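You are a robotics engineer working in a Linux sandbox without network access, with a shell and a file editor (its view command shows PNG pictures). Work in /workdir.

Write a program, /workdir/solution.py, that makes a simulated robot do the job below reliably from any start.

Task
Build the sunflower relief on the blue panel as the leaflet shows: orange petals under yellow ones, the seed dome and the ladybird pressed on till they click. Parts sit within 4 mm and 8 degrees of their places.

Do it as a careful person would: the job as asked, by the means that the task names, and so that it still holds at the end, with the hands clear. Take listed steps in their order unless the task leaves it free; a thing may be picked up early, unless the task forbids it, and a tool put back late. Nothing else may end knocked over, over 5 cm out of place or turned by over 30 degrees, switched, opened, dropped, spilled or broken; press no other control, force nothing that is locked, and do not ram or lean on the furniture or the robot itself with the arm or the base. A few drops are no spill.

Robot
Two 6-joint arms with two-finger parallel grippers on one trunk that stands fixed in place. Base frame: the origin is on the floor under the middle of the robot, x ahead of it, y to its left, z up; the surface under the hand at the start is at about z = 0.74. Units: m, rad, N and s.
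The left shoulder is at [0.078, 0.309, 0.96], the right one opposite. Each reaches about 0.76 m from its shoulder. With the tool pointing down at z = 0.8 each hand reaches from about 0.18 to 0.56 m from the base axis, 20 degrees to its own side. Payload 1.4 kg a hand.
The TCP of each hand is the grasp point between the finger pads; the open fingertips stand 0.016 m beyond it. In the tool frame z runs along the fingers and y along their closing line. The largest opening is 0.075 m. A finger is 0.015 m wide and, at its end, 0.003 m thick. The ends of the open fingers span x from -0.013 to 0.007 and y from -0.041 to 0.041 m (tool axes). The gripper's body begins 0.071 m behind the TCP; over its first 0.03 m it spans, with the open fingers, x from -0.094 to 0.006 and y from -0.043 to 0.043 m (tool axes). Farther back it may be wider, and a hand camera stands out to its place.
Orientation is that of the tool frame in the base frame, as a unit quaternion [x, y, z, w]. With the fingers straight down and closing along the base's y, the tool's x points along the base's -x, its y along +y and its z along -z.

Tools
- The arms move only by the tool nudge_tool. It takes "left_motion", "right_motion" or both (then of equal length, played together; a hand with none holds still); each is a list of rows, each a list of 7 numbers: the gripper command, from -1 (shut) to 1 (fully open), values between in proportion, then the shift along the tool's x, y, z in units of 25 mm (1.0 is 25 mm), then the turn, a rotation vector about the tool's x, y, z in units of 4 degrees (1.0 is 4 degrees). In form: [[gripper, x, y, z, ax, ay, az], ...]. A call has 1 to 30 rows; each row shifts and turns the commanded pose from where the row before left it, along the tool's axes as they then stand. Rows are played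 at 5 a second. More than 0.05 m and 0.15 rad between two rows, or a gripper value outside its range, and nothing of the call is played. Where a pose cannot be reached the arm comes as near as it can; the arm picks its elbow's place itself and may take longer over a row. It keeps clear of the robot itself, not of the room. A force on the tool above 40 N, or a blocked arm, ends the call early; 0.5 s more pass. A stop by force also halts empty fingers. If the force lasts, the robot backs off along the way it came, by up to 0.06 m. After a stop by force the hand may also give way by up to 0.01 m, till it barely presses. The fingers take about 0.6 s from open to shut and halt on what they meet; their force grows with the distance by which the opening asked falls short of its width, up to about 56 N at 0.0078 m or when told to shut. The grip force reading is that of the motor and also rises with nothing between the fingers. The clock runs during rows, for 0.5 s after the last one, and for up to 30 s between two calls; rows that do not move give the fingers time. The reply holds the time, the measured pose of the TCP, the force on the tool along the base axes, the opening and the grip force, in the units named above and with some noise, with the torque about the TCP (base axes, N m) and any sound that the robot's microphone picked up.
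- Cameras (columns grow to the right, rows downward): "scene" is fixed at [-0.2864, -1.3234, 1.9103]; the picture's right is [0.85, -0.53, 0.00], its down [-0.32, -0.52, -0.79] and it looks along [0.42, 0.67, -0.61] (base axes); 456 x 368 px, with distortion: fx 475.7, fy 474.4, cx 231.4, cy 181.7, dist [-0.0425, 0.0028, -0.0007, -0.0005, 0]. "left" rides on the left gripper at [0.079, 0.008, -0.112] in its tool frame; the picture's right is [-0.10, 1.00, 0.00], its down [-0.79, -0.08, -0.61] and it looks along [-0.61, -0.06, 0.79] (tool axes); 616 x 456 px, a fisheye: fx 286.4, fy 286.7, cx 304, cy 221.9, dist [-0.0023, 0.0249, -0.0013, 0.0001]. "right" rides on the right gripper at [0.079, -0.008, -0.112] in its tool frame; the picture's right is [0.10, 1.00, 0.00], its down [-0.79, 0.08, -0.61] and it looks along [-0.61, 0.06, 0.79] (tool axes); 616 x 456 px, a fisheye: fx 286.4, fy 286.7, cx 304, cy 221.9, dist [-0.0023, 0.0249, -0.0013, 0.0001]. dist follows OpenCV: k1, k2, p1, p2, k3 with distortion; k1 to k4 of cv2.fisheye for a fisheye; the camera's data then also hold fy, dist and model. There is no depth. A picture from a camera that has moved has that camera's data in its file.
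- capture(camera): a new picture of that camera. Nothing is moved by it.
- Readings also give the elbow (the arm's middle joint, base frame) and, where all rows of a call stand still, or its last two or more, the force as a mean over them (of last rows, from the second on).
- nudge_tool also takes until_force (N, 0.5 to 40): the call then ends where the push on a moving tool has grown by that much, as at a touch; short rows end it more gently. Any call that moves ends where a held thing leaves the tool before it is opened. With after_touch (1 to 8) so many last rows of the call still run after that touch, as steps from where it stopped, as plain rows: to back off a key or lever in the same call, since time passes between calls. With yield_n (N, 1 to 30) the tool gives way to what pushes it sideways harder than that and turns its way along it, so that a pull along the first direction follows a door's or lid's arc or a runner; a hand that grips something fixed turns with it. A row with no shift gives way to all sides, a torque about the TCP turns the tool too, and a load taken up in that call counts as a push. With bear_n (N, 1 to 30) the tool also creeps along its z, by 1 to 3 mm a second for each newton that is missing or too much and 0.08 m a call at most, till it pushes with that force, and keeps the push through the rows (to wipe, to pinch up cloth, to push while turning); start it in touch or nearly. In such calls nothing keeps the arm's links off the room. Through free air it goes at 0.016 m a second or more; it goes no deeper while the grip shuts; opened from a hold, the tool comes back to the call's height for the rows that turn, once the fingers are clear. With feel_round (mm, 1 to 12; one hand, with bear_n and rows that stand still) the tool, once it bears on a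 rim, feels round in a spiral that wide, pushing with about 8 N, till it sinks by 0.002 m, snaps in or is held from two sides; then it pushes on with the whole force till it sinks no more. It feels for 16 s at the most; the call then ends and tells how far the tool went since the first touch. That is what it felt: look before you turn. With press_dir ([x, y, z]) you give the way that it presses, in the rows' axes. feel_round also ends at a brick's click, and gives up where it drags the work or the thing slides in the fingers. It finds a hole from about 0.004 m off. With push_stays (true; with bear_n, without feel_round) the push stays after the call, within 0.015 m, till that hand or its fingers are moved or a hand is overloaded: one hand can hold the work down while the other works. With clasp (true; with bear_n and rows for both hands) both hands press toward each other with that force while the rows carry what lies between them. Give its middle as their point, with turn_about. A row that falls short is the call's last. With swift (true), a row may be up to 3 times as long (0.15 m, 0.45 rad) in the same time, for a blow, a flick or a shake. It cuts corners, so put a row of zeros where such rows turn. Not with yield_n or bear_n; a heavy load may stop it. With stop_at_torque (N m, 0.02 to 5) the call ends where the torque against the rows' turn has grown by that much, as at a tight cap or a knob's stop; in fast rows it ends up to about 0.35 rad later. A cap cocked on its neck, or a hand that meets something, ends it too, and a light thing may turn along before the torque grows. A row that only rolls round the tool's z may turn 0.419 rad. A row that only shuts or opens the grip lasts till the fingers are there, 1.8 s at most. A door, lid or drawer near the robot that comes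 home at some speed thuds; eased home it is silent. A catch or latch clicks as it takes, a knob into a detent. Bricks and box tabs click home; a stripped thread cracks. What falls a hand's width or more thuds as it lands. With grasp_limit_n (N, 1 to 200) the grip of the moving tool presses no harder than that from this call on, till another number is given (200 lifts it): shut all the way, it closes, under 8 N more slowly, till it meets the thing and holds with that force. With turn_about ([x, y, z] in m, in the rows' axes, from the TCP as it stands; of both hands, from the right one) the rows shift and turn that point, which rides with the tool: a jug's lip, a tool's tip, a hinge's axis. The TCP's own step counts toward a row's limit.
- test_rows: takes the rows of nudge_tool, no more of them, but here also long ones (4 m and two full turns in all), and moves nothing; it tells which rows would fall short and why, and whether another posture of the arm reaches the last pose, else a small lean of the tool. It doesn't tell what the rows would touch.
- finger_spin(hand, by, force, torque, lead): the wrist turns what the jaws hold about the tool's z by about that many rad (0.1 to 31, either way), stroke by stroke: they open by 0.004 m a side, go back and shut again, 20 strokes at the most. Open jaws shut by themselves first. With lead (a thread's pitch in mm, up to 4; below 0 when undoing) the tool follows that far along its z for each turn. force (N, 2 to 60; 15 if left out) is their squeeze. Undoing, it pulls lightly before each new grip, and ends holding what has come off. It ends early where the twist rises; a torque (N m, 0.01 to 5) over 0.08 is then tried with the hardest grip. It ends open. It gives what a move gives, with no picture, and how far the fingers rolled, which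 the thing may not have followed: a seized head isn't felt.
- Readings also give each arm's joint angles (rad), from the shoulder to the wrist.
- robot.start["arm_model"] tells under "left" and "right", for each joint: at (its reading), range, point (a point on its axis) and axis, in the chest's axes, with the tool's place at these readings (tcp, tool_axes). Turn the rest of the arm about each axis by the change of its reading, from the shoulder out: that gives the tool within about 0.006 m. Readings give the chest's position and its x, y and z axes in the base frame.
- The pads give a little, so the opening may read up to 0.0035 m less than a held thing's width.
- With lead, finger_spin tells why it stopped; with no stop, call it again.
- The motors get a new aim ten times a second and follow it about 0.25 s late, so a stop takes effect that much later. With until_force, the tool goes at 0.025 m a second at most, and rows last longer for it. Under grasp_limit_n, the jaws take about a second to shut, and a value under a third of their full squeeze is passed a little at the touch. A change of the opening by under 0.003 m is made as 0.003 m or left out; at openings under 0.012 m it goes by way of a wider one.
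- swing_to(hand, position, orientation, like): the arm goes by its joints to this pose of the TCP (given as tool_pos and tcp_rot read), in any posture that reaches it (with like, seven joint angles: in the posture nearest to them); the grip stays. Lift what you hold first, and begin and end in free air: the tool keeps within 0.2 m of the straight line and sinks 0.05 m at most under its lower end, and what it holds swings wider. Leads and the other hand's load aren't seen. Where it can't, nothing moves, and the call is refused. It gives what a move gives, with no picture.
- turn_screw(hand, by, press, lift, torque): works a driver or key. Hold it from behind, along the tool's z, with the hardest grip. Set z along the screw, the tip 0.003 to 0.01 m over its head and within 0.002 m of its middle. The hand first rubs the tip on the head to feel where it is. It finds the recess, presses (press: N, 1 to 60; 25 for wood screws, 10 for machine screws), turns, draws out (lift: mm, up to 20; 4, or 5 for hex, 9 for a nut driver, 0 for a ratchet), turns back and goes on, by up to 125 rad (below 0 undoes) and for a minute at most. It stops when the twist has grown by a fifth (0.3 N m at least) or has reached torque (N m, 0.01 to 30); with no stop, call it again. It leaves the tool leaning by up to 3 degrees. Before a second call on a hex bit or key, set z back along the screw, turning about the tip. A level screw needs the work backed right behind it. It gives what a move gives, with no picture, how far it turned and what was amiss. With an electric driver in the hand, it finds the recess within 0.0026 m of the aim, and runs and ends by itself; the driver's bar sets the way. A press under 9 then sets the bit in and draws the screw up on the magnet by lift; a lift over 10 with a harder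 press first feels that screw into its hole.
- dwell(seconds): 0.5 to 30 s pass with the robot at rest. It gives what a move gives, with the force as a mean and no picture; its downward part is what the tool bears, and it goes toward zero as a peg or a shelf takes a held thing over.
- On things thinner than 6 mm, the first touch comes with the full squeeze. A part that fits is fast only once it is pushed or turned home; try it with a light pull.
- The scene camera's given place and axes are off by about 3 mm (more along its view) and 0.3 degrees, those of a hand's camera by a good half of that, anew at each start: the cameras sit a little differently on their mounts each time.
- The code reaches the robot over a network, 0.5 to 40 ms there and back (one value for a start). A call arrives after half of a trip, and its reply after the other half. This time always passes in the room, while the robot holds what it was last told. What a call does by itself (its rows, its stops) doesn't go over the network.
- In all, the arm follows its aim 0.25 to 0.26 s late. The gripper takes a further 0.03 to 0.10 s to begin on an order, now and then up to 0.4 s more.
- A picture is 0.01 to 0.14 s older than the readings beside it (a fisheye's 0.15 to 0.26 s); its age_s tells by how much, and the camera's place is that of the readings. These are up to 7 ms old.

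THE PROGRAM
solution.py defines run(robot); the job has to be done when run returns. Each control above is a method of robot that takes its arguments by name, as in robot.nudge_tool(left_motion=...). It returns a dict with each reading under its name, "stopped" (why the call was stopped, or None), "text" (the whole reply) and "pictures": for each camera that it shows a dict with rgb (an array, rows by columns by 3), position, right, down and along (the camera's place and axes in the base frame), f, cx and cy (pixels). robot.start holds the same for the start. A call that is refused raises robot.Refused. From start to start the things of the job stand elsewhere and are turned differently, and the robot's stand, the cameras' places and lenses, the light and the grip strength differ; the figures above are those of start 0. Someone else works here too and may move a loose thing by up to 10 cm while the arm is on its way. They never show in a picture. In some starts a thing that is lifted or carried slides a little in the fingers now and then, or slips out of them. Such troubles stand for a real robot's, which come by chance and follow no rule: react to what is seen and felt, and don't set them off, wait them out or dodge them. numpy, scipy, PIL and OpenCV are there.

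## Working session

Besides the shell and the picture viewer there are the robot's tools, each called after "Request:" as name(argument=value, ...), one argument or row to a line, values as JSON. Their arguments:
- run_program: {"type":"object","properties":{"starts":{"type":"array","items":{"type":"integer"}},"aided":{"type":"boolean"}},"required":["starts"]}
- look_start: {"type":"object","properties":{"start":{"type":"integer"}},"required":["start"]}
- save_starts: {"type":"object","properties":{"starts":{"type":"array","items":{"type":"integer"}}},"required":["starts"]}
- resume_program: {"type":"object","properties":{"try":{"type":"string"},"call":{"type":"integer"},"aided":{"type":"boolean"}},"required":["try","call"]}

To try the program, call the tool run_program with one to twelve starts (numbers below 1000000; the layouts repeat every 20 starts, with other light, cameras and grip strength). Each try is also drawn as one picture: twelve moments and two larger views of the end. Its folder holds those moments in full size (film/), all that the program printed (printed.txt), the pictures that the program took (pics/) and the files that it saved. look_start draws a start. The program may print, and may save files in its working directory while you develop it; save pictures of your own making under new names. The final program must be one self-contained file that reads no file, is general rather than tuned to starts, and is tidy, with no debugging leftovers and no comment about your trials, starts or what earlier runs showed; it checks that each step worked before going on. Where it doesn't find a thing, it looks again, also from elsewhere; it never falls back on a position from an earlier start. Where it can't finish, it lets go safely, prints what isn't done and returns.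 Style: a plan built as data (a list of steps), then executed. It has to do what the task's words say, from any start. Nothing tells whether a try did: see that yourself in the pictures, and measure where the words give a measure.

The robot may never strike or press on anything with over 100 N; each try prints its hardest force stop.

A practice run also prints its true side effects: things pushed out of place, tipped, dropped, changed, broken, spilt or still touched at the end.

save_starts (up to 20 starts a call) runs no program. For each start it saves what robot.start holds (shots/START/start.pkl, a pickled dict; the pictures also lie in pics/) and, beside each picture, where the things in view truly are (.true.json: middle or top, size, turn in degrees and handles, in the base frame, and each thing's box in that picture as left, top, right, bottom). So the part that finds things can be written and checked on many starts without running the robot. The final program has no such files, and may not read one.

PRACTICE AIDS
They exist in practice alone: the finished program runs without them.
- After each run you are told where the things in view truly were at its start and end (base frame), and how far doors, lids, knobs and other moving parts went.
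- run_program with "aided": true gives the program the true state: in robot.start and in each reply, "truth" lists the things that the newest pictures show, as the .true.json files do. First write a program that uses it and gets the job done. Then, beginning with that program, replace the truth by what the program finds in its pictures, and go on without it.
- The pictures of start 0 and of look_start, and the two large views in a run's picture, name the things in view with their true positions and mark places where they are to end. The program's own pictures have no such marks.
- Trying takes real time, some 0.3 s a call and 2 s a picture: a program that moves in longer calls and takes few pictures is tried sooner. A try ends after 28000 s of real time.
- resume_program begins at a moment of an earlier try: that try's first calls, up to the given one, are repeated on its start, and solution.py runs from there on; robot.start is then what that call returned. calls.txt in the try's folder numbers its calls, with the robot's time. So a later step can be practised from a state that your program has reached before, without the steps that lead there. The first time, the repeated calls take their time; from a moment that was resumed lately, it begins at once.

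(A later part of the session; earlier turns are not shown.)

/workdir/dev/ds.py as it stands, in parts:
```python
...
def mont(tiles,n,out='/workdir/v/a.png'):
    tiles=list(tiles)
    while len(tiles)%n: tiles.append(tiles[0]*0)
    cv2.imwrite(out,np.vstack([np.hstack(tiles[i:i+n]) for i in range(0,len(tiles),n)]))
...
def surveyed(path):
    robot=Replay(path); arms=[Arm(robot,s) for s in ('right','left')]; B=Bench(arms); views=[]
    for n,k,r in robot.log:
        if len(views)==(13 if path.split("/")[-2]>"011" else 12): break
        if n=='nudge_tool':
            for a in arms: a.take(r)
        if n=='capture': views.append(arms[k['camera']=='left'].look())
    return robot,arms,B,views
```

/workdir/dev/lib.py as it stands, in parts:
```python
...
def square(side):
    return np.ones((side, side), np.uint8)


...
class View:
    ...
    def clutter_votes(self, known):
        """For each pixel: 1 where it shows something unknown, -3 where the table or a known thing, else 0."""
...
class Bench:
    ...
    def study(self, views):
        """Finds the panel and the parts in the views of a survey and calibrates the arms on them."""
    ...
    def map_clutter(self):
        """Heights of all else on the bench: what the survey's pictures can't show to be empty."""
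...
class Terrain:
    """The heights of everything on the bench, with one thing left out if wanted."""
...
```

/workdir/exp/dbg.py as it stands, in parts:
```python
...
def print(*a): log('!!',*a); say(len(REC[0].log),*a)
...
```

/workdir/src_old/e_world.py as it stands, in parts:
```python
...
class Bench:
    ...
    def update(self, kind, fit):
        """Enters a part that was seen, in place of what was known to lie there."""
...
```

```bash
cd /workdir && head -c 15000 runs/013_start1/log.txt; echo ......; awk '$1>590 && $1<670' runs/013_start1/log.txt
```

```text
34 == stem seat right 0 0.0 0.02 [ 331.7 -341.4] [ 322.6 -191.7]
37 down [ 0.9  0.1  0.2  0.  -0.1  0.2] [-0.3 -0.1  5.1]
41 hand [-0.6  0.1  0.3  0.5  1.9 -0.6] 0.96 142 11.8
43 hand [ 0.1  0.1 -0.6 -0.1 -0.6  0. ] 0.97 140 11.8
45 hand [ 0.   0.  -0.2  0.1 -0.  -0. ] 0.97 140 11.8
45 miss [-1.8  1.8 19.8 -1.8  1.8 20.3] 0.96 320 [-1.  -0.1  1.2]
47 hand [ 0.8 -0.  -0.3  0.4  0.2 -0.2] 0.99 138 11.8
47 miss [ 0.9 -2.2 11.2  0.9 -1.6 10.6] 0.94 332 [-0.4 -0.   0.7]
49 hand [-0.   0.  -0.2  0.2 -0.2 -0. ] 0.97 136 11.8
49 miss [-0.2 -2.   9.7 -0.2 -2.1  9.5] 0.93 325 [-1.4 -0.8  0.6]
51 hand [-0.   0.   0.  -0.2 -0.   0. ] 0.94 131 11.8
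51 miss [-0.1 -1.3  9.6 -0.1 -1.3  9.6] 0.94 321 [-0.3 -0.8  0.7]
53 hand [-0.2  0.   0.  -0.   0.1 -0. ] 0.98 137 11.8
53 miss [ 0.1  0.6 10.4  0.1  0.7 10.6] 0.93 313 [0.1 0.2 1.2]
55 hand [ 0.2  0.   0.   0.2  0.  -0.1] 1.0 140 11.8
55 miss [0.5 0.5 4.5 0.5 0.5 4.4] 0.94 315 [ 0.3 -0.4  1.4]
62 left [-0.4  0.2 -0.1  0.   0.5 -0. ] 0.98 185
62 == leaf seat right 0 0.02 0.03 [ 300.4 -437.5] [ 286.6 -141.4]
65 down [-0.3 -0.2 -0.2  0.   0.2  0. ] [0.2 0.5 4.3]
69 hand [ 0.7  0.  -0.3  0.1  1.1  0.3] 0.92 97 40.8
71 hand [ 0.5  0.2 -0.2 -0.2  0.2 -0.5] 0.88 92 40.8
73 hand [ 0.3 -0.  -0.4 -0.2 -0.1  0.3] 0.86 90 40.8
73 miss [ 3.1 -0.5 21.5] 0.94 776 [-0.7 -0.8  1.2]
75 hand [ 0.1 -0.  -0.1 -0.1 -0.6  0.1] 0.91 97 40.8
75 miss [ 0.8 -0.4 11.6] 0.94 766 [0.1 0.5 1.5]
77 hand [ 0.   0.1 -0.1  0.1 -0.4  0. ] 0.92 97 40.8
77 miss [-0.4  0.3  9.7] 0.93 759 [-1.1 -0.8  1.1]
79 hand [ 0.3 -0.  -0.5  0.2 -0.7  0.2] 0.83 88 40.8
79 miss [ 0.8 -0.1  2.9] 0.94 750 [-1.2 -0.8  1.2]
86 left [-0.2 -0.3 -0.   1.1  0.9 -0.5] 0.98 99
86 == leaf seat right 12 0.12 0.14 [ 535.6 -370.4] [ 299.5 -240.8]
90 down [-1.3  2.3  0.1  0.5  0.3  0.2] [ 2.2 -0.3  1.8]
94 hand [-0.4 -0.3 -1.8  0.5  0.3  0.7] 0.95 104 40.8
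97 hand [ 0.3  0.   0.6  0.4 -0.5 -0.5] 0.97 77 40.8
99 hand [-0.2 -0.   0.4  0.  -0.   0.5] 0.99 73 40.8
99 miss [-0.6  0.4 21.6] 0.95 741 [-0.   0.4  1. ]
101 hand [-0.   0.  -0.2  0.2 -0.6  0.2] 0.89 70 40.8
101 miss [-0.   0.  10.3] 0.94 716 [-0.7  0.4  0.8]
103 hand [ 0.1  0.1  0.1  0.2 -0.4 -0.3] 0.93 76 40.8
103 miss [-0.5  0.3  5.9] 0.95 719 [-2.1 -0.1  2.6]
105 hand [ 0.2  0.1  0.2  0.4 -0.   0.3] 0.91 81 40.8
105 miss [-0.7 -0.4  2.7] 0.95 684 [-0.9  0.5 -0.1]
112 left [-0.7 -1.1 -0.1  1.  -1.2 -2. ] 1.0 102
112 == orange petal seat right 4 0.12 0.08 [327.8 -31.9] [ 502.3 -167.5]
116 down [-1.2  0.2 -0.2  0.2  0.1  0.1] [-1.3 -1.   4.1]
120 hand [ 0.6  0.1 -0.1 -0.6  1.3 -0.1] 0.88 84 29.4
122 hand [ 1.6  0.1 -1.3 -0.7 -1.4 -0.4] 0.94 92 29.4
124 hand [ 0.5 -0.  -0.5 -0.7 -0.2 -0. ] 0.96 91 29.4
124 miss [ 2.1 -0.3 23.1] 0.97 878 [0.7 0.6 0.7]
126 hand [-1.2 -0.1  0.5  0.2 -0.7  0.1] 0.92 81 29.4
126 miss [-0.5 -0.1 10.5] 0.96 929 [1.3 0.6 0.7]
128 hand [ 0.2  0.   0.2 -0.5  0.6  0.1] 0.96 74 29.4
128 miss [0.3 0.1 2.9] 0.97 966 [-3.3 -0.8  0.7]
135 left [ 0.4 -0.  -0.  -1.8  0.9  0.1] 1.0 85
135 == orange petal seat right 0 0.23 0.03 [295.9 113.7] [ 502.1 -219.9]
138 down [-1.1  0.5 -0.2  0.1 -0.1  0.2] [-0.1  0.9  3. ]
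142 hand [ 0.6  0.1 -0.4 -0.2  1.1  0.2] 0.93 101 29.6
144 hand [ 0.7  0.1 -0.4 -0.3 -0.4 -0.6] 0.92 93 29.6
146 hand [-0.5 -0.1  0.2 -0.3  0.4  0.2] 0.93 95 29.6
146 miss [-0.8  0.6 24.4] 0.92 865 [1.5 0.3 0.3]
148 hand [-0.2 -0.1  0.5 -0.3  0.6  0.1] 0.96 99 29.6
148 miss [-0.3  0.5 12. ] 0.95 939 [-0.1  0.5  0.6]
150 hand [ 0.3  0.1  0.  -0.3  0.1  0.1] 0.88 77 29.6
150 miss [-0.  -0.2  1. ] 0.95 975 [4.4 0.6 0.7]
157 left [-0.1 -0.1  0.2 -0.1  1.1  0.1] 0.99 93
157 == orange petal seat right 13 0.17 0.15 [437.1  40.3] [ 410.7 -218.5]
160 down [ 0.4 -2.2 -0.6 -0.3 -0.1  0.2] [0.2 0.5 2.3]
164 hand [ 0.7 -0.1  0.   0.2 -0.9  0.4] 0.91 79 29.4
166 hand [-4.6 -0.1 -3.1 -0.1  2.5 -0.2] 0.9 57 29.4
168 hand [ 0.2 -0.1  0.3 -0.2  0.2  0.1] 0.86 59 29.4
168 miss [-0.1 -2.8 23.5] 0.96 747 [-0.3  0.5  0.6]
170 hand [ 0.4 -0.   0.3 -0.1 -0.6  0. ] 0.92 73 29.4
170 miss [ 1.  -0.3  9.9] 0.94 717 [-0.6 -0.3  0.6]
172 hand [ 0.1  0.   0.1  0.  -0.1  0. ] 0.92 70 29.2
172 miss [ 0.2  0.1 10.2] 0.96 730 [0.5 0.2 0.8]
174 hand [ 0.2  0.1  0.3 -0.1 -0.2  0.2] 0.86 65 29.2
174 miss [-1.4  0.7  6. ] 0.95 724 [-0.9  0.3  2.1]
176 hand [-0.2 -0.  -0.1 -0.1  0.3 -0.1] 0.84 65 29.2
176 miss [-2.   0.2  5.5] 0.97 724 [-1.3  0.4  1.7]
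183 left [ 0.1  0.2  0.1 -0.2 -0.9  0.1] 0.93 76
183 == orange petal seat left 31 0.28 0.29 [459.6 157. ] [ 411.5 -165.2]
190 down [-0.  -0.6 -0.3 -0.1  0.1  0. ] [-1.   0.3  4.4]
194 hand [-1.4  0.1 -1.   0.2 -0.3  0.2] 0.98 63 29.4
196 hand [-6.8  0.2 -2.2 -0.4  2.1  0.9] 0.78 42 29.4
198 hand [-3.2  0.4 -2.2  0.  -0.6 -0.3] 0.8 41 29.4
198 miss [-0.9  3.7 18.5] 0.9 616 [-0.8  0.8  0.9]
200 hand [ 8.  -0.1  3.6  0.4 -1.1 -1.3] 0.75 41 29.4
200 miss [10.2  2.7 11.7] 0.85 561 [-0.3 -0.1  0.8]
202 hand [ 3.7 -0.2  0.5  0.1 -2.6 -0. ] 0.72 47 29.4
202 miss [ 3.8  1.4 12.3] 0.85 585 [-0.5  0.6  1.2]
204 hand [ 0.5  0.1  1.1  0.8  1.4 -0.4] 0.79 53 29.4
204 miss [ 0.5 -0.3 11. ] 0.87 570 [-0.6  1.1  0.6]
206 hand [ 1.  -0.2  0.8 -0.1  0.7  0.6] 0.79 53 29.4
206 miss [-2.1  0.2 10.2] 0.87 560 [-1.2  2.4  0.9]
208 hand [ 0.5 -0.1  0.3  0.   0.2  0.2] 0.77 53 29.4
208 miss [-2.5  0.2 10.6] 0.86 550 [-1.5  2.2  2. ]
210 hand [ 0.4 -0.   0.2  0.1  0.   0. ] 0.78 53 29.4
210 miss [-2.1  0.1 10.8] 0.86 549 [-2.8  3.6  1.1]
213 hand [ 0.4 -0.   0.5  0.4  0.7  0.1] 0.79 54 29.4
213 miss [ 5.4 -0.7 12.2] 0.86 582 [-1.   1.5  0.7]
215 hand [-4.6  0.5 -3.5 -0.2 -1.9 -0.3] 0.7 44 29.4
215 miss [-5.1  1.2 13.6] 0.89 616 [-1.2  2.1  0.6]
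217 hand [ 1.1 -0.   0.7  0.6  0.3 -0.2] 0.75 48 29.4
217 miss [ 0.  -0.6 10. ] 0.87 579 [ 0.8 -1.1  0.3]
219 hand [ 0.1  0.1 -0.2 -0.2 -0.5 -0.2] 0.8 51 29.4
219 miss [-0.4  0.5 11.3] 0.87 561 [-1.1  1.4  0.6]
221 hand [ 0.7 -0.2 -0.4 -0.5 -1.3  0.6] 0.79 49 29.4
221 miss [0.8 1.4 5.9] 0.84 533 [-1.6  2.7  0.6]
223 hand [-3.5  0.  -1.  -0.   1.2  0.1] 0.78 47 29.4
223 miss [-1.8  0.5  4.2] 0.82 502 [-1.6  2.1 -0. ]
230 left [0.7 0.4 0.3 0.5 0.  0. ] 0.88 71
230 == orange petal seat right 7 0.69 0.33 [580.8 -10.8] [ 458.3 -140.2]
236 down [ 0.4  1.6 -0.3  0.2 -0.   0.3] [-3.2 -1.8  1.2]
240 hand [-0.   0.2 -1.   0.5  0.4  0.1] 0.94 68 29.4
243 hand [-0.7  0.   0.5 -0.2 -0.   0.3] 0.83 59 29.4
245 hand [ 0.1  0.1 -0.1 -0.  -0.   0.2] 0.9 53 29.4
245 miss [ 0.3 -1.7 22. ] 0.87 1022 [ 0.  -0.   0.9]
247 hand [-0.4 -0.1  0.6  0.1  0.9  0.6] 0.77 33 29.4
247 miss [ 0.   0.6 11.2] 0.82 1079 [-1.3 -0.1  0.9]
249 hand [-0.5 -0.  -1.4 -0.2 -2.5 -1. ] 0.73 22 29.4
249 miss [ 0.5 -0.9  5.3] 0.82 1110 [-1.9 -0.2  2.2]
256 left [-0.7 -0.9 -0.3 -0.1 -0.9 -1.7] 0.96 45
256 == orange petal relay left 23 0.66 1.57 [661.2  65.1] [368.  16.]
262 down [ 1.8  0.  -0.   0.1 -0.3 -0.1] [-2.7  0.5  1.9]
266 hand [-2.4 -0.1 -0.4 -0.   0.7 -0. ] 0.86 66 29.6
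268 hand [ 0.6  0.1 -0.3  0.2 -0.   0.3] 0.76 59 29.6
275 == orange petal seat right 0 0.01 0.08 [370.7  15.6] [ 457.4 -246.9]
280 down [-0.2  0.4 -0.4  0.2 -0.2  0. ] [ 0.  -0.3  3.3]
284 hand [-0.3  0.2  0.2 -0.2  0.8  0.2] 0.84 92 29.6
286 hand [ 0.2 -0.1 -0.7 -0.2 -0.8 -0.3] 0.9 97 29.6
288 hand [ 0.1  0.  -0.2 -0.4 -0.6  0.1] 0.9 87 29.6
288 miss [-1.4  1.6 23.1] 0.89 1165 [-0.1  0.6  0.5]
290 hand [-0.1 -0.   0.2 -0.3  0.6 -0.1] 0.94 96 29.6
290 miss [ 0.9 -0.2 11.5] 0.87 1158 [-0.5  0.3  0.6]
292 hand [ 0.   0.   0.   0.  -0.1 -0. ] 0.93 96 29.6
292 miss [ 1.  -0.1 10.1] 0.86 1135 [-1.2  0.1  1.1]
294 hand [-0.  -0.   0.  -0.1 -0.1  0.1] 0.94 90 29.6
294 miss [ 1.1 -1.7  9.7] 0.87 1154 [-1.1 -0.4  0.2]
296 hand [ 0.1 -0.   0.2 -0.1  0.5 -0.1] 0.94 95 29.6
296 miss [-0.9  0.4 10.4] 0.89 1193 [ 0.7 -0.1  0.8]
298 hand [0.  0.  0.2 0.  0.5 0. ] 0.89 91 29.6
298 miss [-0.1  0.2  7.4] 0.88 1182 [-0.4 -0.5  0.9]
300 hand [-0.1 -0.   0.  -0.  -0.4 -0. ] 0.89 82 29.6
300 miss [-0.3 -0.1  1.7] 0.9 1236 [-2.4 -0.6  0.7]
307 left [-0.4 -0.9  0.7 -0.3  1.7 -1.5] 1.0 96
307 == yellow petal seat right 9 0.12 0.08 [274.4  44.6] [ 405.2 -193.4]
310 down [-0.2 -1.5  1.  -0.1 -0.1  0.1] [ 0.2 -0.8  3.5]
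314 hand [ 0.6 -0.  -1.5  1.   0.6  0. ] 0.87 93 29.6
316 hand [-0.2 -0.   0.5  0.3 -0.7  0.1] 0.86 86 29.6
318 hand [-0.   0.1  0.1  0.3  0.3 -0.2] 0.85 82 29.6
318 miss [-0.9 -0.5 23.2] 0.9 644 [0.3 0.5 0.5]
320 hand [-0.1 -0.1  0.1  0.2 -0.2  0.1] 0.81 83 29.6
320 miss [ 0.1  0.5 11.1] 0.88 640 [-0.3  0.4  0.9]
322 hand [-0.1 -0.1 -0.3  0.1 -0.3  0.1] 0.77 78 29.6
322 miss [0.3 0.4 6.3] 0.89 660 [0.2 0.6 1.5]
324 hand [-0.1  0.1 -0.1  0.2  0.2 -0.2] 0.85 87 29.6
324 miss [0.2 0.3 1.3] 0.88 651 [-2.3  0.1  0.4]
331 left [ 0.3 -0.4  0.2 -0.8  0.8 -0.9] 0.97 97
331 == yellow petal seat right 12 0.22 0.11 [480.3 -22.5] [ 431. -240.]
334 down [-0.5 -0.1  0.1 -0.2  0.  -0.4] [-0.4 -0.3  1.3]
338 hand [ 1.1 -0.2 -0.6  0.4 -0.3  0.7] 0.95 93 29.4
340 hand [ 0.4  0.1  0.5  0.1 -0.4 -0.1] 0.84 76 29.4
342 hand [ 0.1  0.   0.7  0.2 -1.   0. ] 0.89 77 29.4
342 miss [-0.5  0.4 20.6] 0.94 752 [-1.5 -0.2  0.8]
344 hand [ 0.2  0.   0.4  0.2 -0.3  0.1] 0.84 68 29.4
344 miss [-1.   0.4 12.5] 0.94 760 [0.5 0.2 0.6]
346 hand [-0.1 -0.1 -0.   0.1 -0.1  0.1] 0.83 69 29.4
346 miss [ 0.8 -2.  11. ] 0.95 763 [-0.5  0.5  0.8]
348 hand [ 0.3  0.1  0.4  0.2  0.1 -0. ] 0.77 68 29.4
348 miss [-1.3  0.4 13. ] 0.93 749 [0.5 0.3 0.8]
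350 hand [ 0.1 -0.   0.1  0.2 -0.5  0. ] 0.86 71 29.4
350 miss [ 0.  -0.3 10.3] 0.93 756 [-0.3  0.2  0.8]
352 hand [-0.4  0.  -0.1  0.2  0.   0.1] 0.87 76 29.4
352 miss [0.9 0.1 4.9] 0.93 760 [-1.4  0.1  1.1]
359 left [-0.  -0.6  0.5  2.7 -1.7 -1. ] 0.98 94
361 left [-0.3  0.7 -3.  -1.3  0.9 -0.7] 0.76 82
363 press 8 [0.8 0.5 0.9] [1.4 0.2 6.2] 0
364 press 14 [0.8 0.6 0.4] [1.3 0.2 9. ] 0
368 left [-0.3  0.8 -3.  -2.   1.1 -0.7] 0.78 84
368 == yellow petal seat right 5 0.21 0.15 [400.4  92.5] [ 511.3 -195.4]
371 down [ 1.   1.3 -0.2  0.3  0.1  0.2] [-0.4 -0.8  3. ]
375 hand [-1.   0.1 -0.3 -0.1  0.6  0.2] 0.97 87 29.4
377 hand [ 0.9  0.  -0.6 -0.4 -0.8  0.1] 0.85 75 29.4
379 hand [-0.1 -0.  -0.1 -0.  -0.  -0. ] 0.92 81 29.4
379 miss [ 2.   1.3 25.2] 0.8 691 [-1.4 -0.1  0.9]
381 hand [-0.7  0.   0.4  0.1 -0.6 -0. ] 0.84 64 29.4
381 miss [-0.1  0.8 11.9] 0.77 688 [0.7 0.6 0.5]
383 hand [-0.1 -0.1  0.3  0.   0.5 -0.1] 0.94 75 29.4
383 miss [-1.7 -0.3 10.6] 0.77 698 [-0.7  0.2  1. ]
385 hand [-0.3 -0.   0.2  0.2  0.2 -0. ] 0.9 69 29.4
385 miss [0.4 0.1 9.7] 0.78 705 [0.6 0.  0.8]
387 hand [-0.2 -0.   0.2  0.1  0.3  0. ] 0.94 75 29.4
387 miss [ 0.3 -0.3  8.1] 0.78 722 [0.8 0.3 2.3]
389 hand [ 0.3  0.  -0.3  0.  -0.4 -0.1] 0.92 67 29.4
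389 miss [-0.8  0.   2.3] 0.76 724 [-1.7 -0.4  0.1]
396 left [ 1.  -0.4 -0.2 -1.8  1.8  1.2] 0.94 80
396 == yellow petal relay left 24 0.01 1.09 [327.7 183.4] [288. -16.]
399 !! the yellow petal is not where it was seen; looking again
404 == yellow petal relay left 24 0.01 1.09 [326.  181.6] [272.  32.]
407 down [-2.3  0.4  0.2 -0.   0.3  0.2] [0.4 0.3 5.5]
411 hand [ 1.6  0.2 -1.8 -0.4 -1.  -0.1] 0.9 95 29.6
413 hand [ 0.7 -0.2  1.8 -0.2 -0.5 -0.3] 0.68 74 29.6
420 == yellow petal seat right 0 0.0 0.03 [270.1  31.8] [ 485.6 -149.1]
424 down [ 1.8  0.1 -0.5  0.1 -0.2  0.1] [-0.1 -0.1  3.9]
428 hand [-2.3  0.1  0.  -0.2  0.1 -0.4] 0.86 97 29.6
430 hand [ 0.3  0.  -0.7 -0.  -0.3 -0.1] 0.9 86 29.6
432 hand [-0.4 -0.1  0.6 -0.1  0.5  0.3] 0.86 86 29.6
432 miss [-0.3  1.4 22.6] 0.83 847 [-1.9 -0.9  0.2]
434 hand [-0.1 -0.   0.2  0.   0.2 -0.1] 0.86 95 29.6
434 miss [ 0.7 -0.1 10.2] 0.8 813 [2.8 1.4 0.1]
436 hand [ 0.1  0.   0.1 -0.  -0.2  0. ] 0.83 91 29.6
436 miss [-0.6 -0.1  3.4] 0.77 803 [0.6 0.7 0. ]
443 left [ 0.  -0.2  0.6  0.5  0.7 -0.4] 0.9 94
443 == yellow petal relay left 16 0.03 1.12 [500.5 216.7] [272.  16.]
444 !! the right arm fell short; looking again
449 == yellow petal relay left 22 0.22 1.32 [608.9 242.2] [272.   0.]
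450 !! the right arm fell short; looking again
455 == yellow petal relay left 20 0.09 1.19 [500.5 216.9] [272.   0.]
460 down [-0.3  0.5  0.5 -0.1 -0.1 -0.1] [-1.5  0.9  3.6]
464 hand [-1.  -0.1 -0.6  0.4  1.1 -0.7] 0.8 81 29.2
466 hand [-0.1  0.   0.1  0.3 -0.5  0.1] 0.65 64 29.2
473 == yellow petal seat right 8 0.04 0.07 [271.5  -1.8] [ 432.5 -147.7]
476 !! the yellow petal is not where it was seen; looking again
481 == yellow petal seat right 8 0.04 0.07 [312.8 -29.2] [ 432.5 -147.6]
484 down [-0.4 -0.2 -1.1  0.2  0.1  0.3] [-0.3  0.2  3.7]
488 hand [ 0.1 -0.1  0.3  0.5  0.3 -0.1] 0.9 98 29.8
490 hand [-0.4  0.2  0.8  0.1 -1.4 -0.2] 0.8 66 29.8
492 hand [ 0.3 -0.   0.6  0.1 -0.8  0.1] 0.75 61 29.8
492 miss [-0.7 -0.5 22. ] 0.94 701 [ 0.2 -0.2  1. ]
494 hand [ 0.   0.   0.2  0.1 -0.7  0.1] 0.77 70 29.8
494 miss [ 0.8 -0.5 11.5] 0.91 690 [-0.1 -0.3  0.7]
496 hand [ 0.1  0.   0.1  0.2  0.  -0. ] 0.79 73 29.8
496 miss [ 1.2 -0.4 10.7] 0.91 695 [ 0.  -0.2  0.9]
498 hand [ 0.1  0.   0.1  0.1 -0.4  0.1] 0.77 75 29.8
498 miss [1.5 0.7 8.1] 0.91 701 [-0.7 -0.3  0.5]
500 hand [ 0.2  0.   0.2 -0.  -0.3  0.1] 0.79 75 29.8
500 miss [1.  0.2 8.3] 0.9 693 [0.8 0.3 0.3]
502 hand [-1.  -0.1 -1.3 -0.1  1.9 -0.1] 0.79 78 29.8
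502 miss [0.  0.1 6.7] 0.91 703 [0.8 0.2 0.4]
504 hand [ 0.2 -0.   0.2  0.1 -0.5  0.1] 0.8 80 29.8
504 miss [0.6 0.3 4.7] 0.89 708 [-0.5  0.2  0.3]
511 left [-0.1  1.4  0.9 -0.1 -1.5  2.4] 0.95 92
511 == yellow petal relay left 21 0.4 1.26 [608.2 242.6] [384.   0.]
516 down [ 1.9 -1.3  0.1 -0.2  0.  -0. ] [-0.9  0.4  1.4]
520 hand [-2.6 -0.1 -0.5  0.5  0.2 -0.2] 0.93 91 29.6
522 hand [-0.8  0.   0.6  0.3  0.6 -0.2] 0.87 87 29.6
529 == yellow petal seat right 0 0.07 0.06 [385.3  -2.6] [ 484.2 -240.2]
533 down [-0.3 -0.4 -0.1  0.2  0.3  0.3] [ 0.  -0.3  3.5]
537 hand [-1.2  0.   0.9 -0.3  1.9  0.3] 0.87 95 29.6
539 hand [ 0.1  0.  -0.5  0.  -0.9 -0.3] 0.79 73 29.6
541 hand [ 0.   0.  -0.3  0.1 -0.1  0.2] 0.83 86 29.6
541 miss [ 1.2 -0.1 22.2] 0.77 711 [-1.1  0.1  0.6]
543 hand [ 0.1  0.  -0.  -0.1  0.4  0.2] 0.79 86 29.6
543 miss [ 1.1  0.2 12. ] 0.76 724 [-0.5  0.2  0.5]
545 hand [ 0.1 -0.  -0.2 -0.3 -0.2  0.1] 0.81 88 29.6
545 miss [ 0.5 -1.3  8.8] 0.75 725 [0.3 0.  1.1]
547 hand [ 0.1 -0.  -0.1 -0.3 -0.1 -0. ] 0.81 89 29.6
547 miss [ 0.5 -1.3  8.5] 0.74 713 [ 0.8 -0.2  0.8]
549 hand [ 0.   0.  -0.2  0.  -0.6 -0. ] 0.84 88 29.6
549 miss [-0.4 -2.5  8.5] 0.74 711 [ 0.2 -0.4  1.2]
551 hand [0.  0.  0.  0.  0.1 0. ] 0.81 88 29.6
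551 miss [-0.7  0.8  7.5] 0.75 723 [-2.2 -0.4  1. ]
553 hand [-0.1 -0.   0.1 -0.1  0.3 -0. ] 0.83 90 29.6
553 miss [-0.8  0.5  7.4] 0.74 709 [-1.  -0.3  1.2]
555 hand [-0.  -0.   0.1 -0.   0.   0. ] 0.85 93 29.6
555 miss [-0.6  0.2  7.2] 0.75 718 [-2.5 -0.3  0.9]
558 hand [-0.2 -0.   0.1  0.   0.1 -0.1] 0.78 78 29.6
558 miss [-0.8  0.9 18.7] 0.76 722 [ 0.5 -0.2  0.7]
560 hand [ 0.1 -0.   0.1  0.   0.2  0. ] 0.77 77 29.6
560 miss [-0.1  2.  14.7] 0.76 717 [-1.6 -0.2  0.7]
562 hand [ 0.1 -0.  -0.  -0.   0.1  0. ] 0.82 89 29.6
562 miss [-0.2 -0.3 10.6] 0.75 714 [1.4 0.4 1.1]
564 hand [ 0.1  0.  -0.1 -0.3  0.   0.1] 0.82 86 29.6
564 miss [-0.1 -0.5  5.3] 0.73 712 [-2.3 -0.3  0.1]
571 left [-0.1 -1.  -0.1 -0.6  1.5 -1.6] 0.88 90
571 == seed ring seat ri......
595 left [-0.1 -0.1  1.6  0.   0.7 -0. ] 0.72 74
595 == seed dome seat right 3 0.27 0.25 [ 244.4 -516.5] [ 458.1 -194. ]
599 down [-1.8  2.2  0.8  0.4  0.5 -0. ] [-0.7  1.4  5.7]
603 hand [ 1.1  0.1 -1.1 -0.   1.3 -1. ] 0.76 55 33.2
605 hand [ 0.1  0.  -1.3  0.  -0.7  0.2] 0.65 36 33.2
607 hand [ 0.1  0.   0.5  0.1 -0.4 -0.1] 0.59 42 33.2
607 miss [ 0.6 -0.5 24.3] 0.82 819 [0.8 0.2 0.7]
609 hand [  1.2  -0.1   0.    0.  -10.2   0.3] 0.59 42 33.2
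609 miss [0.  1.8 8.9] 0.82 843 [-1.5 -1.1  0.5]
611 hand [-0.   0.1 -0.2  0.1  0.1 -0.3] 0.46 33 33.2
611 !! the seed dome is not seen in the fingers; looking again
615 hand [0.  0.1 0.1 0.1 0.  0. ] 0.82 60 33.2
622 == seed dome seat right 0 0.06 0.31 [382.6  50.5] [ 458.2 -193.9]
625 down [ 1.5 -0.9  0.5  0.1 -0.1  0.1] [-1.  -0.4  3.2]
629 hand [-1.6  0.2 -0.7 -0.1  0.3 -1.8] 0.76 52 33.2
631 hand [ 3.4  0.3 -3.8 -0.2 13.7 -1.3] 0.81 46 33.2
633 hand [ 0.3  0.2 -0.3 -0.3 -0.1 -0.9] 0.73 41 33.2
633 miss [ 0.4 -0.6 22.4] 0.71 622 [0.8 0.2 0.3]
635 hand [ 1.7 -0.1 -1.3 -0.1 -3.3 -1.5] 0.71 40 33.2
635 miss [ 5.2 -1.5 16.1] 0.71 629 [-0.2  0.3  1. ]
637 hand [-0.1 -0.   0.   0.  -0.7  0.9] 0.74 43 33.2
637 miss [-0.3 -0.6 12.7] 0.72 648 [-1.1 -0.4  1. ]
639 hand [-0.5 -0.   0.5  0.1  2.5 -0.2] 0.67 38 33.2
639 miss [-1.4 -1.3  5.9] 0.71 657 [-2.  -0.9  0.7]
646 left [-0.3 -0.6  0.5 -1.7  1.5  0. ] 0.49 29
646 !! the seed dome is not on its peg; looking again
650 search seed dome
652 search seed dome
654 == seed dome relay left 11 0.21 1.99 [267.6 314.4] [304.   0.]
656 !! the left arm fell short; looking again
661 == seed dome relay left 11 0.21 1.99 [267.6 314.4] [288.   0.]
662 !! the left arm fell short; looking again
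667 == seed dome relay left 11 0.21 1.99 [267.7 314.3] [288.   0.]
668 !! the left arm fell short; looking again
```

View /workdir/runs/013_start1/film.png

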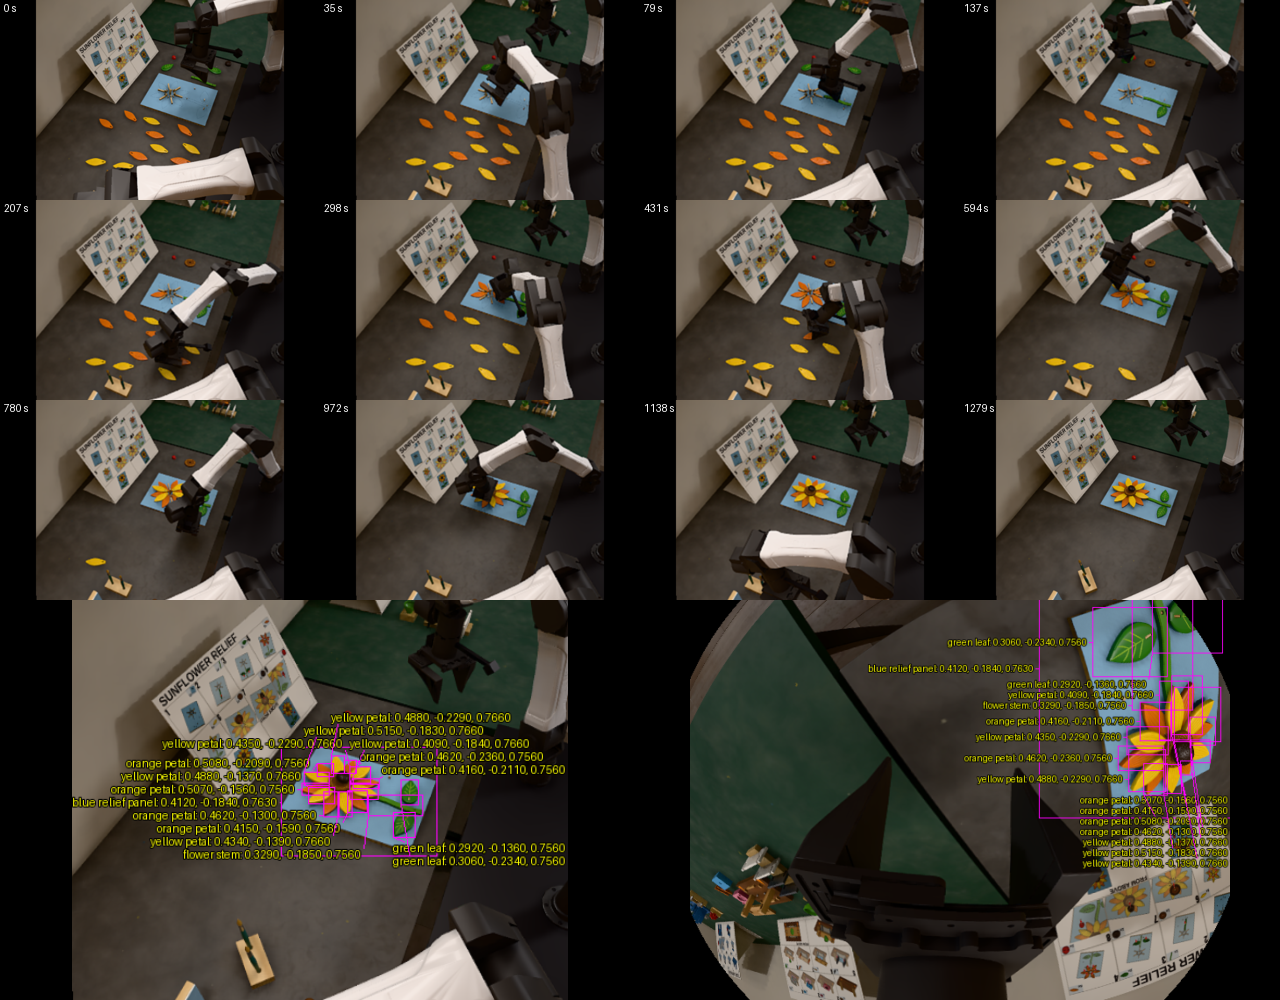

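```bash
cd /workdir/dev && cat > lg.py <<'E'
from ds import *
import glob
def load(run): return pickle.load(open(glob.glob(f'/workdir/runs/{run}*/log.pkl')[0],'rb'))
if __name__=='__main__':
    st,log=load(sys.argv[1])
    for i in range(int(sys.argv[2]),int(sys.argv[3])):
        n,k,r=log[i]
        side='left' if 'left_motion' in k or k.get('hand')=='left' or k.get('camera')=='left' else 'right'
        if n=='capture': print(i,'capture',side); continue
        rows=k.get(side+'_motion',[])
        extra={a:b for a,b in r.items() if not a.startswith(('left','right','chest','truth','pict','text','time')) and b is not None}
        extra.update({a:b for a,b in r.items() if 'short' in a or 'reach' in a})
        print(i,n[:5],side,len(rows),round(r['time'],1),np.array(r[side+'_tool_pos'])*1e3,np.array(r[side+'_joint angles'])[[0,1,3,4,5,6]],r[side+'_ft_force'],round(r[side+'_width']*1e3,1),extra)
E
python lg.py 013_start1 440 458; python lg.py 013_start1 646 672;  python - <<'E'
from lg import *
st,log=load('013_start1'); print(log[443][2]['text']); print(log[655][2]['text'])
E
```

```text
440 nudge right 3 695.0 [ 487.3 -131.6  818. ] [ 0.42  0.99  1.    1.13  1.54 -0.63] [-7.1, -3.3, -1.7] 35.6 {}
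441 nudge right 3 696.8 [ 487.2 -132.1  816.6] [ 0.42  0.99  1.    1.13  1.54 -0.63] [1.4, 0.2, -0.3] 75.0 {}
442 capture right
443 nudge right 30 700.9 [ 457.6 -143.9  955.5] [ 0.42  0.81  0.79  1.53  1.54 -0.62] [0.6, 0.3, -0.9] 75.0 {'right hand out of reach, approached as far as the arm can': 'row 7 (row 7: joint 4 at its end (1 is at the shoulder); short by 0.012 m and 0.0 rad)'}
444 nudge right 30 702.5 [ 433.7 -102.5  963.3] [ 0.54  0.77  0.82  1.53  1.54 -0.72] [0.0, -0.5, -0.4] 75.0 {'right hand out of reach, approached as far as the arm can': 'row 5 (row 5: joint 4 at its end (1 is at the shoulder); short by 0.013 m and 0.052 rad)'}
445 nudge right 3 703.6 [ 432.1 -103.7  954.4] [ 0.54  0.76  0.88  1.49  1.54 -0.72] [2.5, 1.0, 0.9] 75.0 {}
446 swing right 0 704.4 [ 431.9 -104.1  953.3] [ 0.54  0.76  0.88  1.49  1.54 -0.72] [-0.2, -0.5, -1.0] 75.0 {}
447 nudge right 3 705.5 [ 432.1 -104.   953.4] [ 0.54  0.76  0.88  1.49  1.54 -0.72] [-0.6, -0.5, -0.2] 75.0 {}
448 capture right
449 nudge right 26 708.9 [ 432.  -104.2  964.8] [ 0.54  0.76  0.83  1.53  1.54 -0.72] [-5.4, -3.1, -2.8] 75.0 {'right hand out of reach, approached as far as the arm can': 'row 2 (row 2: joint 4 at its end (1 is at the shoulder); short by 0.004 m and 0.0 rad)'}
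450 nudge right 30 714.7 [ 131.2  -30.5 1033.4] [ 1.45  0.07  1.54  1.53  1.54 -1.35] [1.7, 5.4, 3.5] 75.0 {'right hand out of reach, approached as far as the arm can': 'row 26 (row 26: joint 4 at its end (1 is at the shoulder); short by 0.008 m and 0.035 rad)'}
451 nudge right 5 716.2 [ 117.2  -37.6 1015.9] [ 1.5   0.02  1.66  1.47  1.54 -1.36] [0.0, 1.5, 0.9] 75.0 {}
452 swing right 0 717.0 [ 117.3  -38.1 1015.4] [ 1.5   0.02  1.66  1.47  1.54 -1.36] [0.6, -0.6, -1.0] 75.0 {}
453 nudge right 3 718.1 [ 117.3  -37.9 1015.4] [ 1.5   0.02  1.66  1.47  1.54 -1.36] [0.4, -0.6, -0.3] 75.0 {}
454 capture right
455 nudge right 30 727.2 [ 292.8 -451.8  916.9] [-0.58  0.18  1.87  1.05  1.56  0.01] [0.5, -0.3, 1.2] 75.0 {}
456 nudge right 3 728.4 [ 293.2 -451.9  899.5] [-0.58  0.2   1.92  0.98  1.56  0.01] [2.5, -1.5, 0.7] 75.0 {}
457 nudge left 22 733.4 [494.6 225.  783.8] [0.15 0.85 1.39 0.78 1.65 0.56] [0.2, 0.4, 1.0] 46.6 {}
646 nudge right 6 1029.6 [ 456.5 -185.3  848.7] [ 0.28  0.57  1.6   0.73  1.5  -0.24] [0.0, 0.1, 1.4] 75.0 {}
647 swing right 0 1030.3 [ 456.1 -184.4  848.9] [ 0.28  0.57  1.6   0.73  1.51 -0.24] [3.8, 0.5, -0.5] 75.0 {}
648 nudge right 3 1031.5 [ 456.5 -185.3  848.6] [ 0.28  0.57  1.6   0.73  1.51 -0.24] [-0.5, -0.1, -0.5] 75.0 {}
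649 capture right
650 nudge right 12 1036.4 [ 450.6 -104.4  871.8] [0.41 0.65 1.39 0.9  1.55 0.4 ] [-1.0, -0.4, -0.3] 75.0 {}
651 capture right
652 nudge right 8 1040.7 [ 361.6 -146.6  867.2] [0.41 0.45 1.72 0.94 1.55 0.39] [0.9, 0.3, -0.9] 75.0 {}
653 capture right
654 nudge right 24 1047.8 [ 292.4 -450.4  900. ] [-0.58  0.2   1.92  0.98  1.56  0.01] [0.0, 0.5, 0.8] 75.0 {}
655 nudge left 21 1050.0 [268.7 365.2 970.6] [-0.2   0.25  1.69  1.53  1.66 -0.15] [-0.7, -0.4, -0.2] 50.6 {'left hand out of reach, approached as far as the arm can': 'row 8 (row 8: joint 4 at its end (1 is at the shoulder); short by 0.011 m and 0.105 rad)'}
656 nudge left 3 1051.3 [267.5 364.9 970. ] [-0.2   0.25  1.7   1.53  1.66 -0.15] [0.4, 0.3, 0.1] 55.6 {}
657 nudge left 21 1052.1 [267.3 365.3 970.3] [-0.21  0.25  1.7   1.53  1.66 -0.15] [-0.2, -0.4, -0.5] 55.6 {'left hand out of reach, approached as far as the arm can': 'row 1 (row 1: joint 4 at its end (1 is at the shoulder); short by 0.012 m and 0.017 rad)'}
658 swing left 0 1052.8 [267.3 365.1 970.3] [-0.2   0.25  1.7   1.53  1.66 -0.15] [0.3, -0.3, 0.3] 55.6 {}
659 nudge left 3 1054.2 [267.3 365.1 970.3] [-0.2   0.25  1.7   1.53  1.66 -0.15] [0.0, 0.5, 0.5] 74.6 {}
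660 capture left
661 nudge left 15 1057.5 [266.4 359.  968.5] [-0.17  0.25  1.71  1.53  1.67 -0.17] [0.8, -0.1, -0.1] 50.6 {'left hand out of reach, approached as far as the arm can': 'row 2 (row 2: joint 4 at its end (1 is at the shoulder); short by 0.006 m and 0.07 rad)'}
662 nudge left 3 1058.8 [266.1 359.3 968.4] [-0.17  0.26  1.71  1.53  1.67 -0.17] [-0.6, 0.4, 0.0] 55.6 {}
663 nudge left 21 1059.6 [265.9 359.7 968.4] [-0.17  0.25  1.71  1.53  1.67 -0.17] [-0.4, 0.6, 0.1] 55.6 {'left hand out of reach, approached as far as the arm can': 'row 1 (row 1: joint 4 at its end (1 is at the shoulder); short by 0.012 m and 0.017 rad)'}
664 swing left 0 1060.3 [266.  359.5 968.3] [-0.17  0.25  1.71  1.53  1.67 -0.17] [0.5, 0.6, 0.6] 55.6 {}
665 nudge left 3 1061.7 [266.  359.5 968.3] [-0.17  0.25  1.71  1.53  1.67 -0.17] [0.1, 0.0, -0.8] 74.6 {}
666 capture left
667 nudge left 15 1064.8 [265.8 358.7 968.1] [-0.17  0.25  1.71  1.53  1.67 -0.17] [0.2, 0.8, 0.0] 50.6 {'left hand out of reach, approached as far as the arm can': 'row 2 (row 2: joint 4 at its end (1 is at the shoulder); short by 0.009 m and 0.105 rad)'}
668 nudge left 3 1066.2 [265.3 358.4 967.8] [-0.17  0.25  1.71  1.53  1.67 -0.17] [0.8, 0.5, -0.3] 55.6 {}
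669 nudge left 21 1066.9 [265.3 358.5 967.9] [-0.17  0.25  1.71  1.53  1.67 -0.17] [0.8, 0.6, 0.2] 55.6 {'left hand out of reach, approached as far as the arm can': 'row 1 (row 1: joint 4 at its end (1 is at the shoulder); short by 0.013 m and 0.017 rad)'}
670 swing left 0 1067.6 [265.2 358.5 967.7] [-0.17  0.25  1.71  1.53  1.67 -0.17] [-0.3, -0.5, 0.7] 55.6 {}
671 nudge left 3 1069.0 [265.2 358.7 967.7] [-0.17  0.25  1.71  1.53  1.67 -0.17] [0.1, 0.6, -0.4] 74.6 {}
time: 700.9
left_tool_pos: [0.2562, 0.4698, 0.9745]
left_tcp_rot: [-0.367, 0.93, -0.007, -0.011]
left_ft_force: [1.5, -0.3, -0.8]
left_torque: [0.01, -0.03, 0.0]
left_width: 0.0746
left_grasp_force: 0.0
left_joint angles: [-0.723, 0.143, 0.0, 1.698, 1.326, 1.564, 0.026]
left_elbow: [0.1027, 0.3381, 1.221]
right_tool_pos: [0.4576, -0.1439, 0.9555]
right_tcp_rot: [-0.5, 0.866, 0.012, 0.013]
right_ft_force: [0.6, 0.3, -0.9]
right_torque: [0.06, -0.06, -0.02]
right_width: 0.075
right_grasp_force: 0.1
right_joint angles: [0.424, 0.808, 0.0, 0.785, 1.527, 1.543, -0.623]
right_elbow: [0.2521, -0.213, 1.1419]
right hand out of reach, approached as far as the arm can: row 7 (row 7: joint 4 at its end (1 is at the shoulder); short by 0.012 m and 0.0 rad)
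right joints allow a turn about the tool's z of: [0.0, -1.396]
chest position: [-0.0001, 0.0001, 0.96]
chest axes: [[1.0, 0.0, 0.0], [0.0, 1.0, 0.0], [0.0, 0.0, 1.0]]
time: 1050.0
left_tool_pos: [0.2687, 0.3652, 0.9706]
left_tcp_rot: [-0.019, 0.985, 0.015, -0.168]
left_ft_force: [-0.7, -0.4, -0.2]
left_torque: [-0.01, -0.04, -0.04]
left_width: 0.0506
left_grasp_force: 0.0
left_joint angles: [-0.204, 0.251, 0.0, 1.691, 1.527, 1.662, -0.15]
left_elbow: [0.144, 0.3171, 1.2159]
left hand out of reach, approached as far as the arm can: row 8 (row 8: joint 4 at its end (1 is at the shoulder); short by 0.011 m and 0.105 rad)
right_tool_pos: [0.2923, -0.4505, 0.9]
right_tcp_rot: [0.291, 0.956, 0.0, 0.018]
right_ft_force: [0.3, 0.1, 0.1]
right_torque: [0.01, -0.03, -0.01]
right_width: 0.075
right_grasp_force: 0.1
right_joint angles: [-0.583, 0.199, 0.0, 1.923, 0.984, 1.56, 0.01]
right_elbow: [0.12, -0.3401, 1.219]
left joints allow a turn about the tool's z of: [0.873, -0.873]
chest position: [-0.0001, 0.0001, 0.96]
chest axes: [[1.0, 0.0, 0.0], [0.0, 1.0, 0.0], [0.0, 0.0, 1.0]]
```

```bash
cd /workdir/dev && awk '$1>728' ../runs/013_start1/log.txt; python lg.py 013_start1 736 776 | grep -v capture | cut -c1-170
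```

```text
733 == seed dome relay left 11 0.21 1.99 [268.4 314.1] [288.   0.]
734 !! the left arm fell short; looking again
739 search seed dome
741 search seed dome
743 search seed dome
745 search seed dome
747 search seed dome
750 search seed dome
753 search seed dome
755 search seed dome
759 search seed dome
763 search seed dome
766 search seed dome
768 search seed dome
770 search seed dome
774 search seed dome
776 !! Not done: 1 x seed dome, 1 x ladybird
736 swing left 0 1148.5 [263.1 354.4 967.6] [-0.14  0.24  1.73  1.53  1.68 -0.2 ] [-0.3, 0.3, -0.8] 55.6 {}
737 nudge left 3 1149.8 [263.2 354.3 967.7] [-0.14  0.24  1.73  1.53  1.68 -0.2 ] [0.7, 0.5, 0.8] 74.6 {}
739 nudge left 15 1155.6 [292.  303.6 870.4] [-0.08  0.29  1.99  1.06  1.58  0.4 ] [0.3, -0.1, 1.5] 74.6 {}
741 nudge left 16 1161.4 [381.4 305.9 868.9] [-0.07  0.44  1.73  1.    1.57  0.41] [0.5, 0.0, 0.4] 74.6 {}
743 nudge left 14 1166.8 [272.4 207.9 867.2] [ 0.46  0.3   2.    1.05  1.56 -0.35] [0.7, -0.1, -0.2] 74.6 {}
745 nudge left 8 1171.0 [349.9 170.4 867.3] [ 0.46  0.44  1.74  0.99  1.56 -0.36] [-0.8, -0.3, 0.1] 74.6 {}
747 nudge left 30 1179.8 [438.  485.1 903. ] [-0.41  0.63  1.29  1.08  1.58 -0.37] [2.0, 0.5, 1.6] 74.6 {}
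748 nudge left 4 1181.1 [437.2 485.  870.3] [-0.41  0.65  1.38  0.96  1.58 -0.37] [4.3, 2.0, 1.3] 74.6 {}
750 nudge left 30 1190.0 [443.2 306.9 967.9] [-0.07  0.46  1.29  1.25  1.56  0.41] [-6.6, 0.3, -3.4] 74.6 {}
751 nudge left 11 1192.7 [480.7 307.7 870. ] [-0.07  0.65  1.39  0.96  1.56  0.42] [0.1, 0.8, 0.7] 74.6 {}
753 nudge left 18 1199.0 [211.4 123.5 868. ] [0.79 0.3  2.   1.05 1.57 0.4 ] [1.4, -0.7, -0.8] 74.6 {}
755 nudge left 24 1206.8 [253.7 467.2 976.7] [-0.72  0.15  1.69  1.35  1.57  0.03] [0.6, -0.3, 0.1] 74.6 {}
756 nudge right 30 1213.6 [385.8 112.  919. ] [ 0.93  0.77  1.03  0.88  1.57 -0.39] [3.5, 4.9, 1.6] 75.0 {}
757 nudge right 5 1215.1 [385.8 112.9 876.4] [ 0.94  0.77  1.2   0.7   1.57 -0.39] [0.9, 0.9, 0.5] 75.0 {}
759 nudge right 30 1223.8 [ 292.6 -452.3  951.8] [-0.58  0.17  1.75  1.19  1.56  0.01] [0.6, 0.1, 1.5] 75.0 {}
760 nudge right 5 1225.4 [ 294.5 -453.   900.1] [-0.58  0.21  1.9   0.99  1.56  0.01] [0.4, -1.0, 0.4] 75.0 {}
761 nudge left 13 1228.5 [323.5 624.3 869.9] [-0.94  0.64  1.4   0.96  1.56  0.42] [0.6, 0.5, -0.1] 74.6 {}
763 nudge left 30 1237.4 [354.6 218.8 966.2] [ 0.3   0.16  1.69  1.15  1.56 -0.26] [1.6, -0.6, 0.4] 74.6 {}
764 nudge left 19 1241.8 [441.7 127.2 871.8] [ 0.46  0.65  1.39  0.97  1.57 -0.36] [-0.9, 0.1, 0.4] 74.6 {}
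766 nudge left 14 1247.0 [269.2  56.5 866.4] [0.8  0.45 1.74 0.99 1.56 0.41] [2.6, -1.0, -0.1] 74.6 {}
768 nudge left 20 1253.7 [569.4 308.  869.7] [-0.06  0.77  1.22  0.76  1.55  0.43] [-0.1, 0.1, 1.0] 74.6 {}
770 nudge left 24 1261.2 [259.7 469.9 979.9] [-0.72  0.16  1.66  1.35  1.56  0.04] [1.6, 1.3, -0.1] 74.6 {}
771 nudge right 30 1267.9 [331.4  43.7 872.5] [ 0.94  0.66  1.36  0.91  1.57 -0.39] [3.1, 3.2, 1.6] 75.0 {}
772 nudge right 2 1268.8 [331.5  43.4 872.4] [ 0.94  0.66  1.36  0.91  1.57 -0.39] [0.3, 0.7, -0.3] 75.0 {}
774 nudge right 30 1277.6 [ 293.2 -451.2  900.1] [-0.58  0.2   1.92  0.99  1.56  0.01] [0.3, -0.1, 1.9] 75.0 {}
775 nudge right 2 1278.5 [ 293.  -451.2  900.3] [-0.58  0.2   1.92  0.99  1.56  0.01] [0.3, 0.6, 1.1] 75.0 {}
```

```bash
cd /workdir/dev && sed -i 's/if len(views)==(13 if path.split("\/")\[-2\]>"011" else 12): break/if len(views)==(16 if path.split("\/")[-2]>"013" else 13 if path.split("\/")[-2]>"011" else 12): break/' ds.py && cat > m12.py <<'E'
from m8 import *
robot,arms,B,views=surveyed(glob.glob(f'../runs/{sys.argv[1]}/log.pkl')[0]); B.study(views); B.map_clutter()
h=Terrain(B).heights; im=cv2.applyColorMap((np.sqrt((h-740).clip(0,250)/250)*255).astype(np.uint8),cv2.COLORMAP_JET)
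im=np.transpose(im,(1,0,2))[::-1,::-1]; im=cv2.resize(im[50:450,:540],(616,456),interpolation=cv2.INTER_NEAREST)
known=[(t.kind.model,t.pose) for t in B.loose+[B.panel]]
tiles=[im]
for i in map(int,sys.argv[2:]):
    v=views[i]; vo=v.clutter_votes(known); p=(255*(v.rgb.clip(0,255)/255)**.7).astype(np.uint8)[...,::-1].copy()
    e=cv2.morphologyEx((vo>0).astype(np.uint8),cv2.MORPH_GRADIENT,square(2)); p[e>0]=(255,0,255); tiles.append(p[::-1,::-1])
mont(tiles,3)
E
python m12.py 013_start1 8 9 13 14 15
```

```text
(no output)
```

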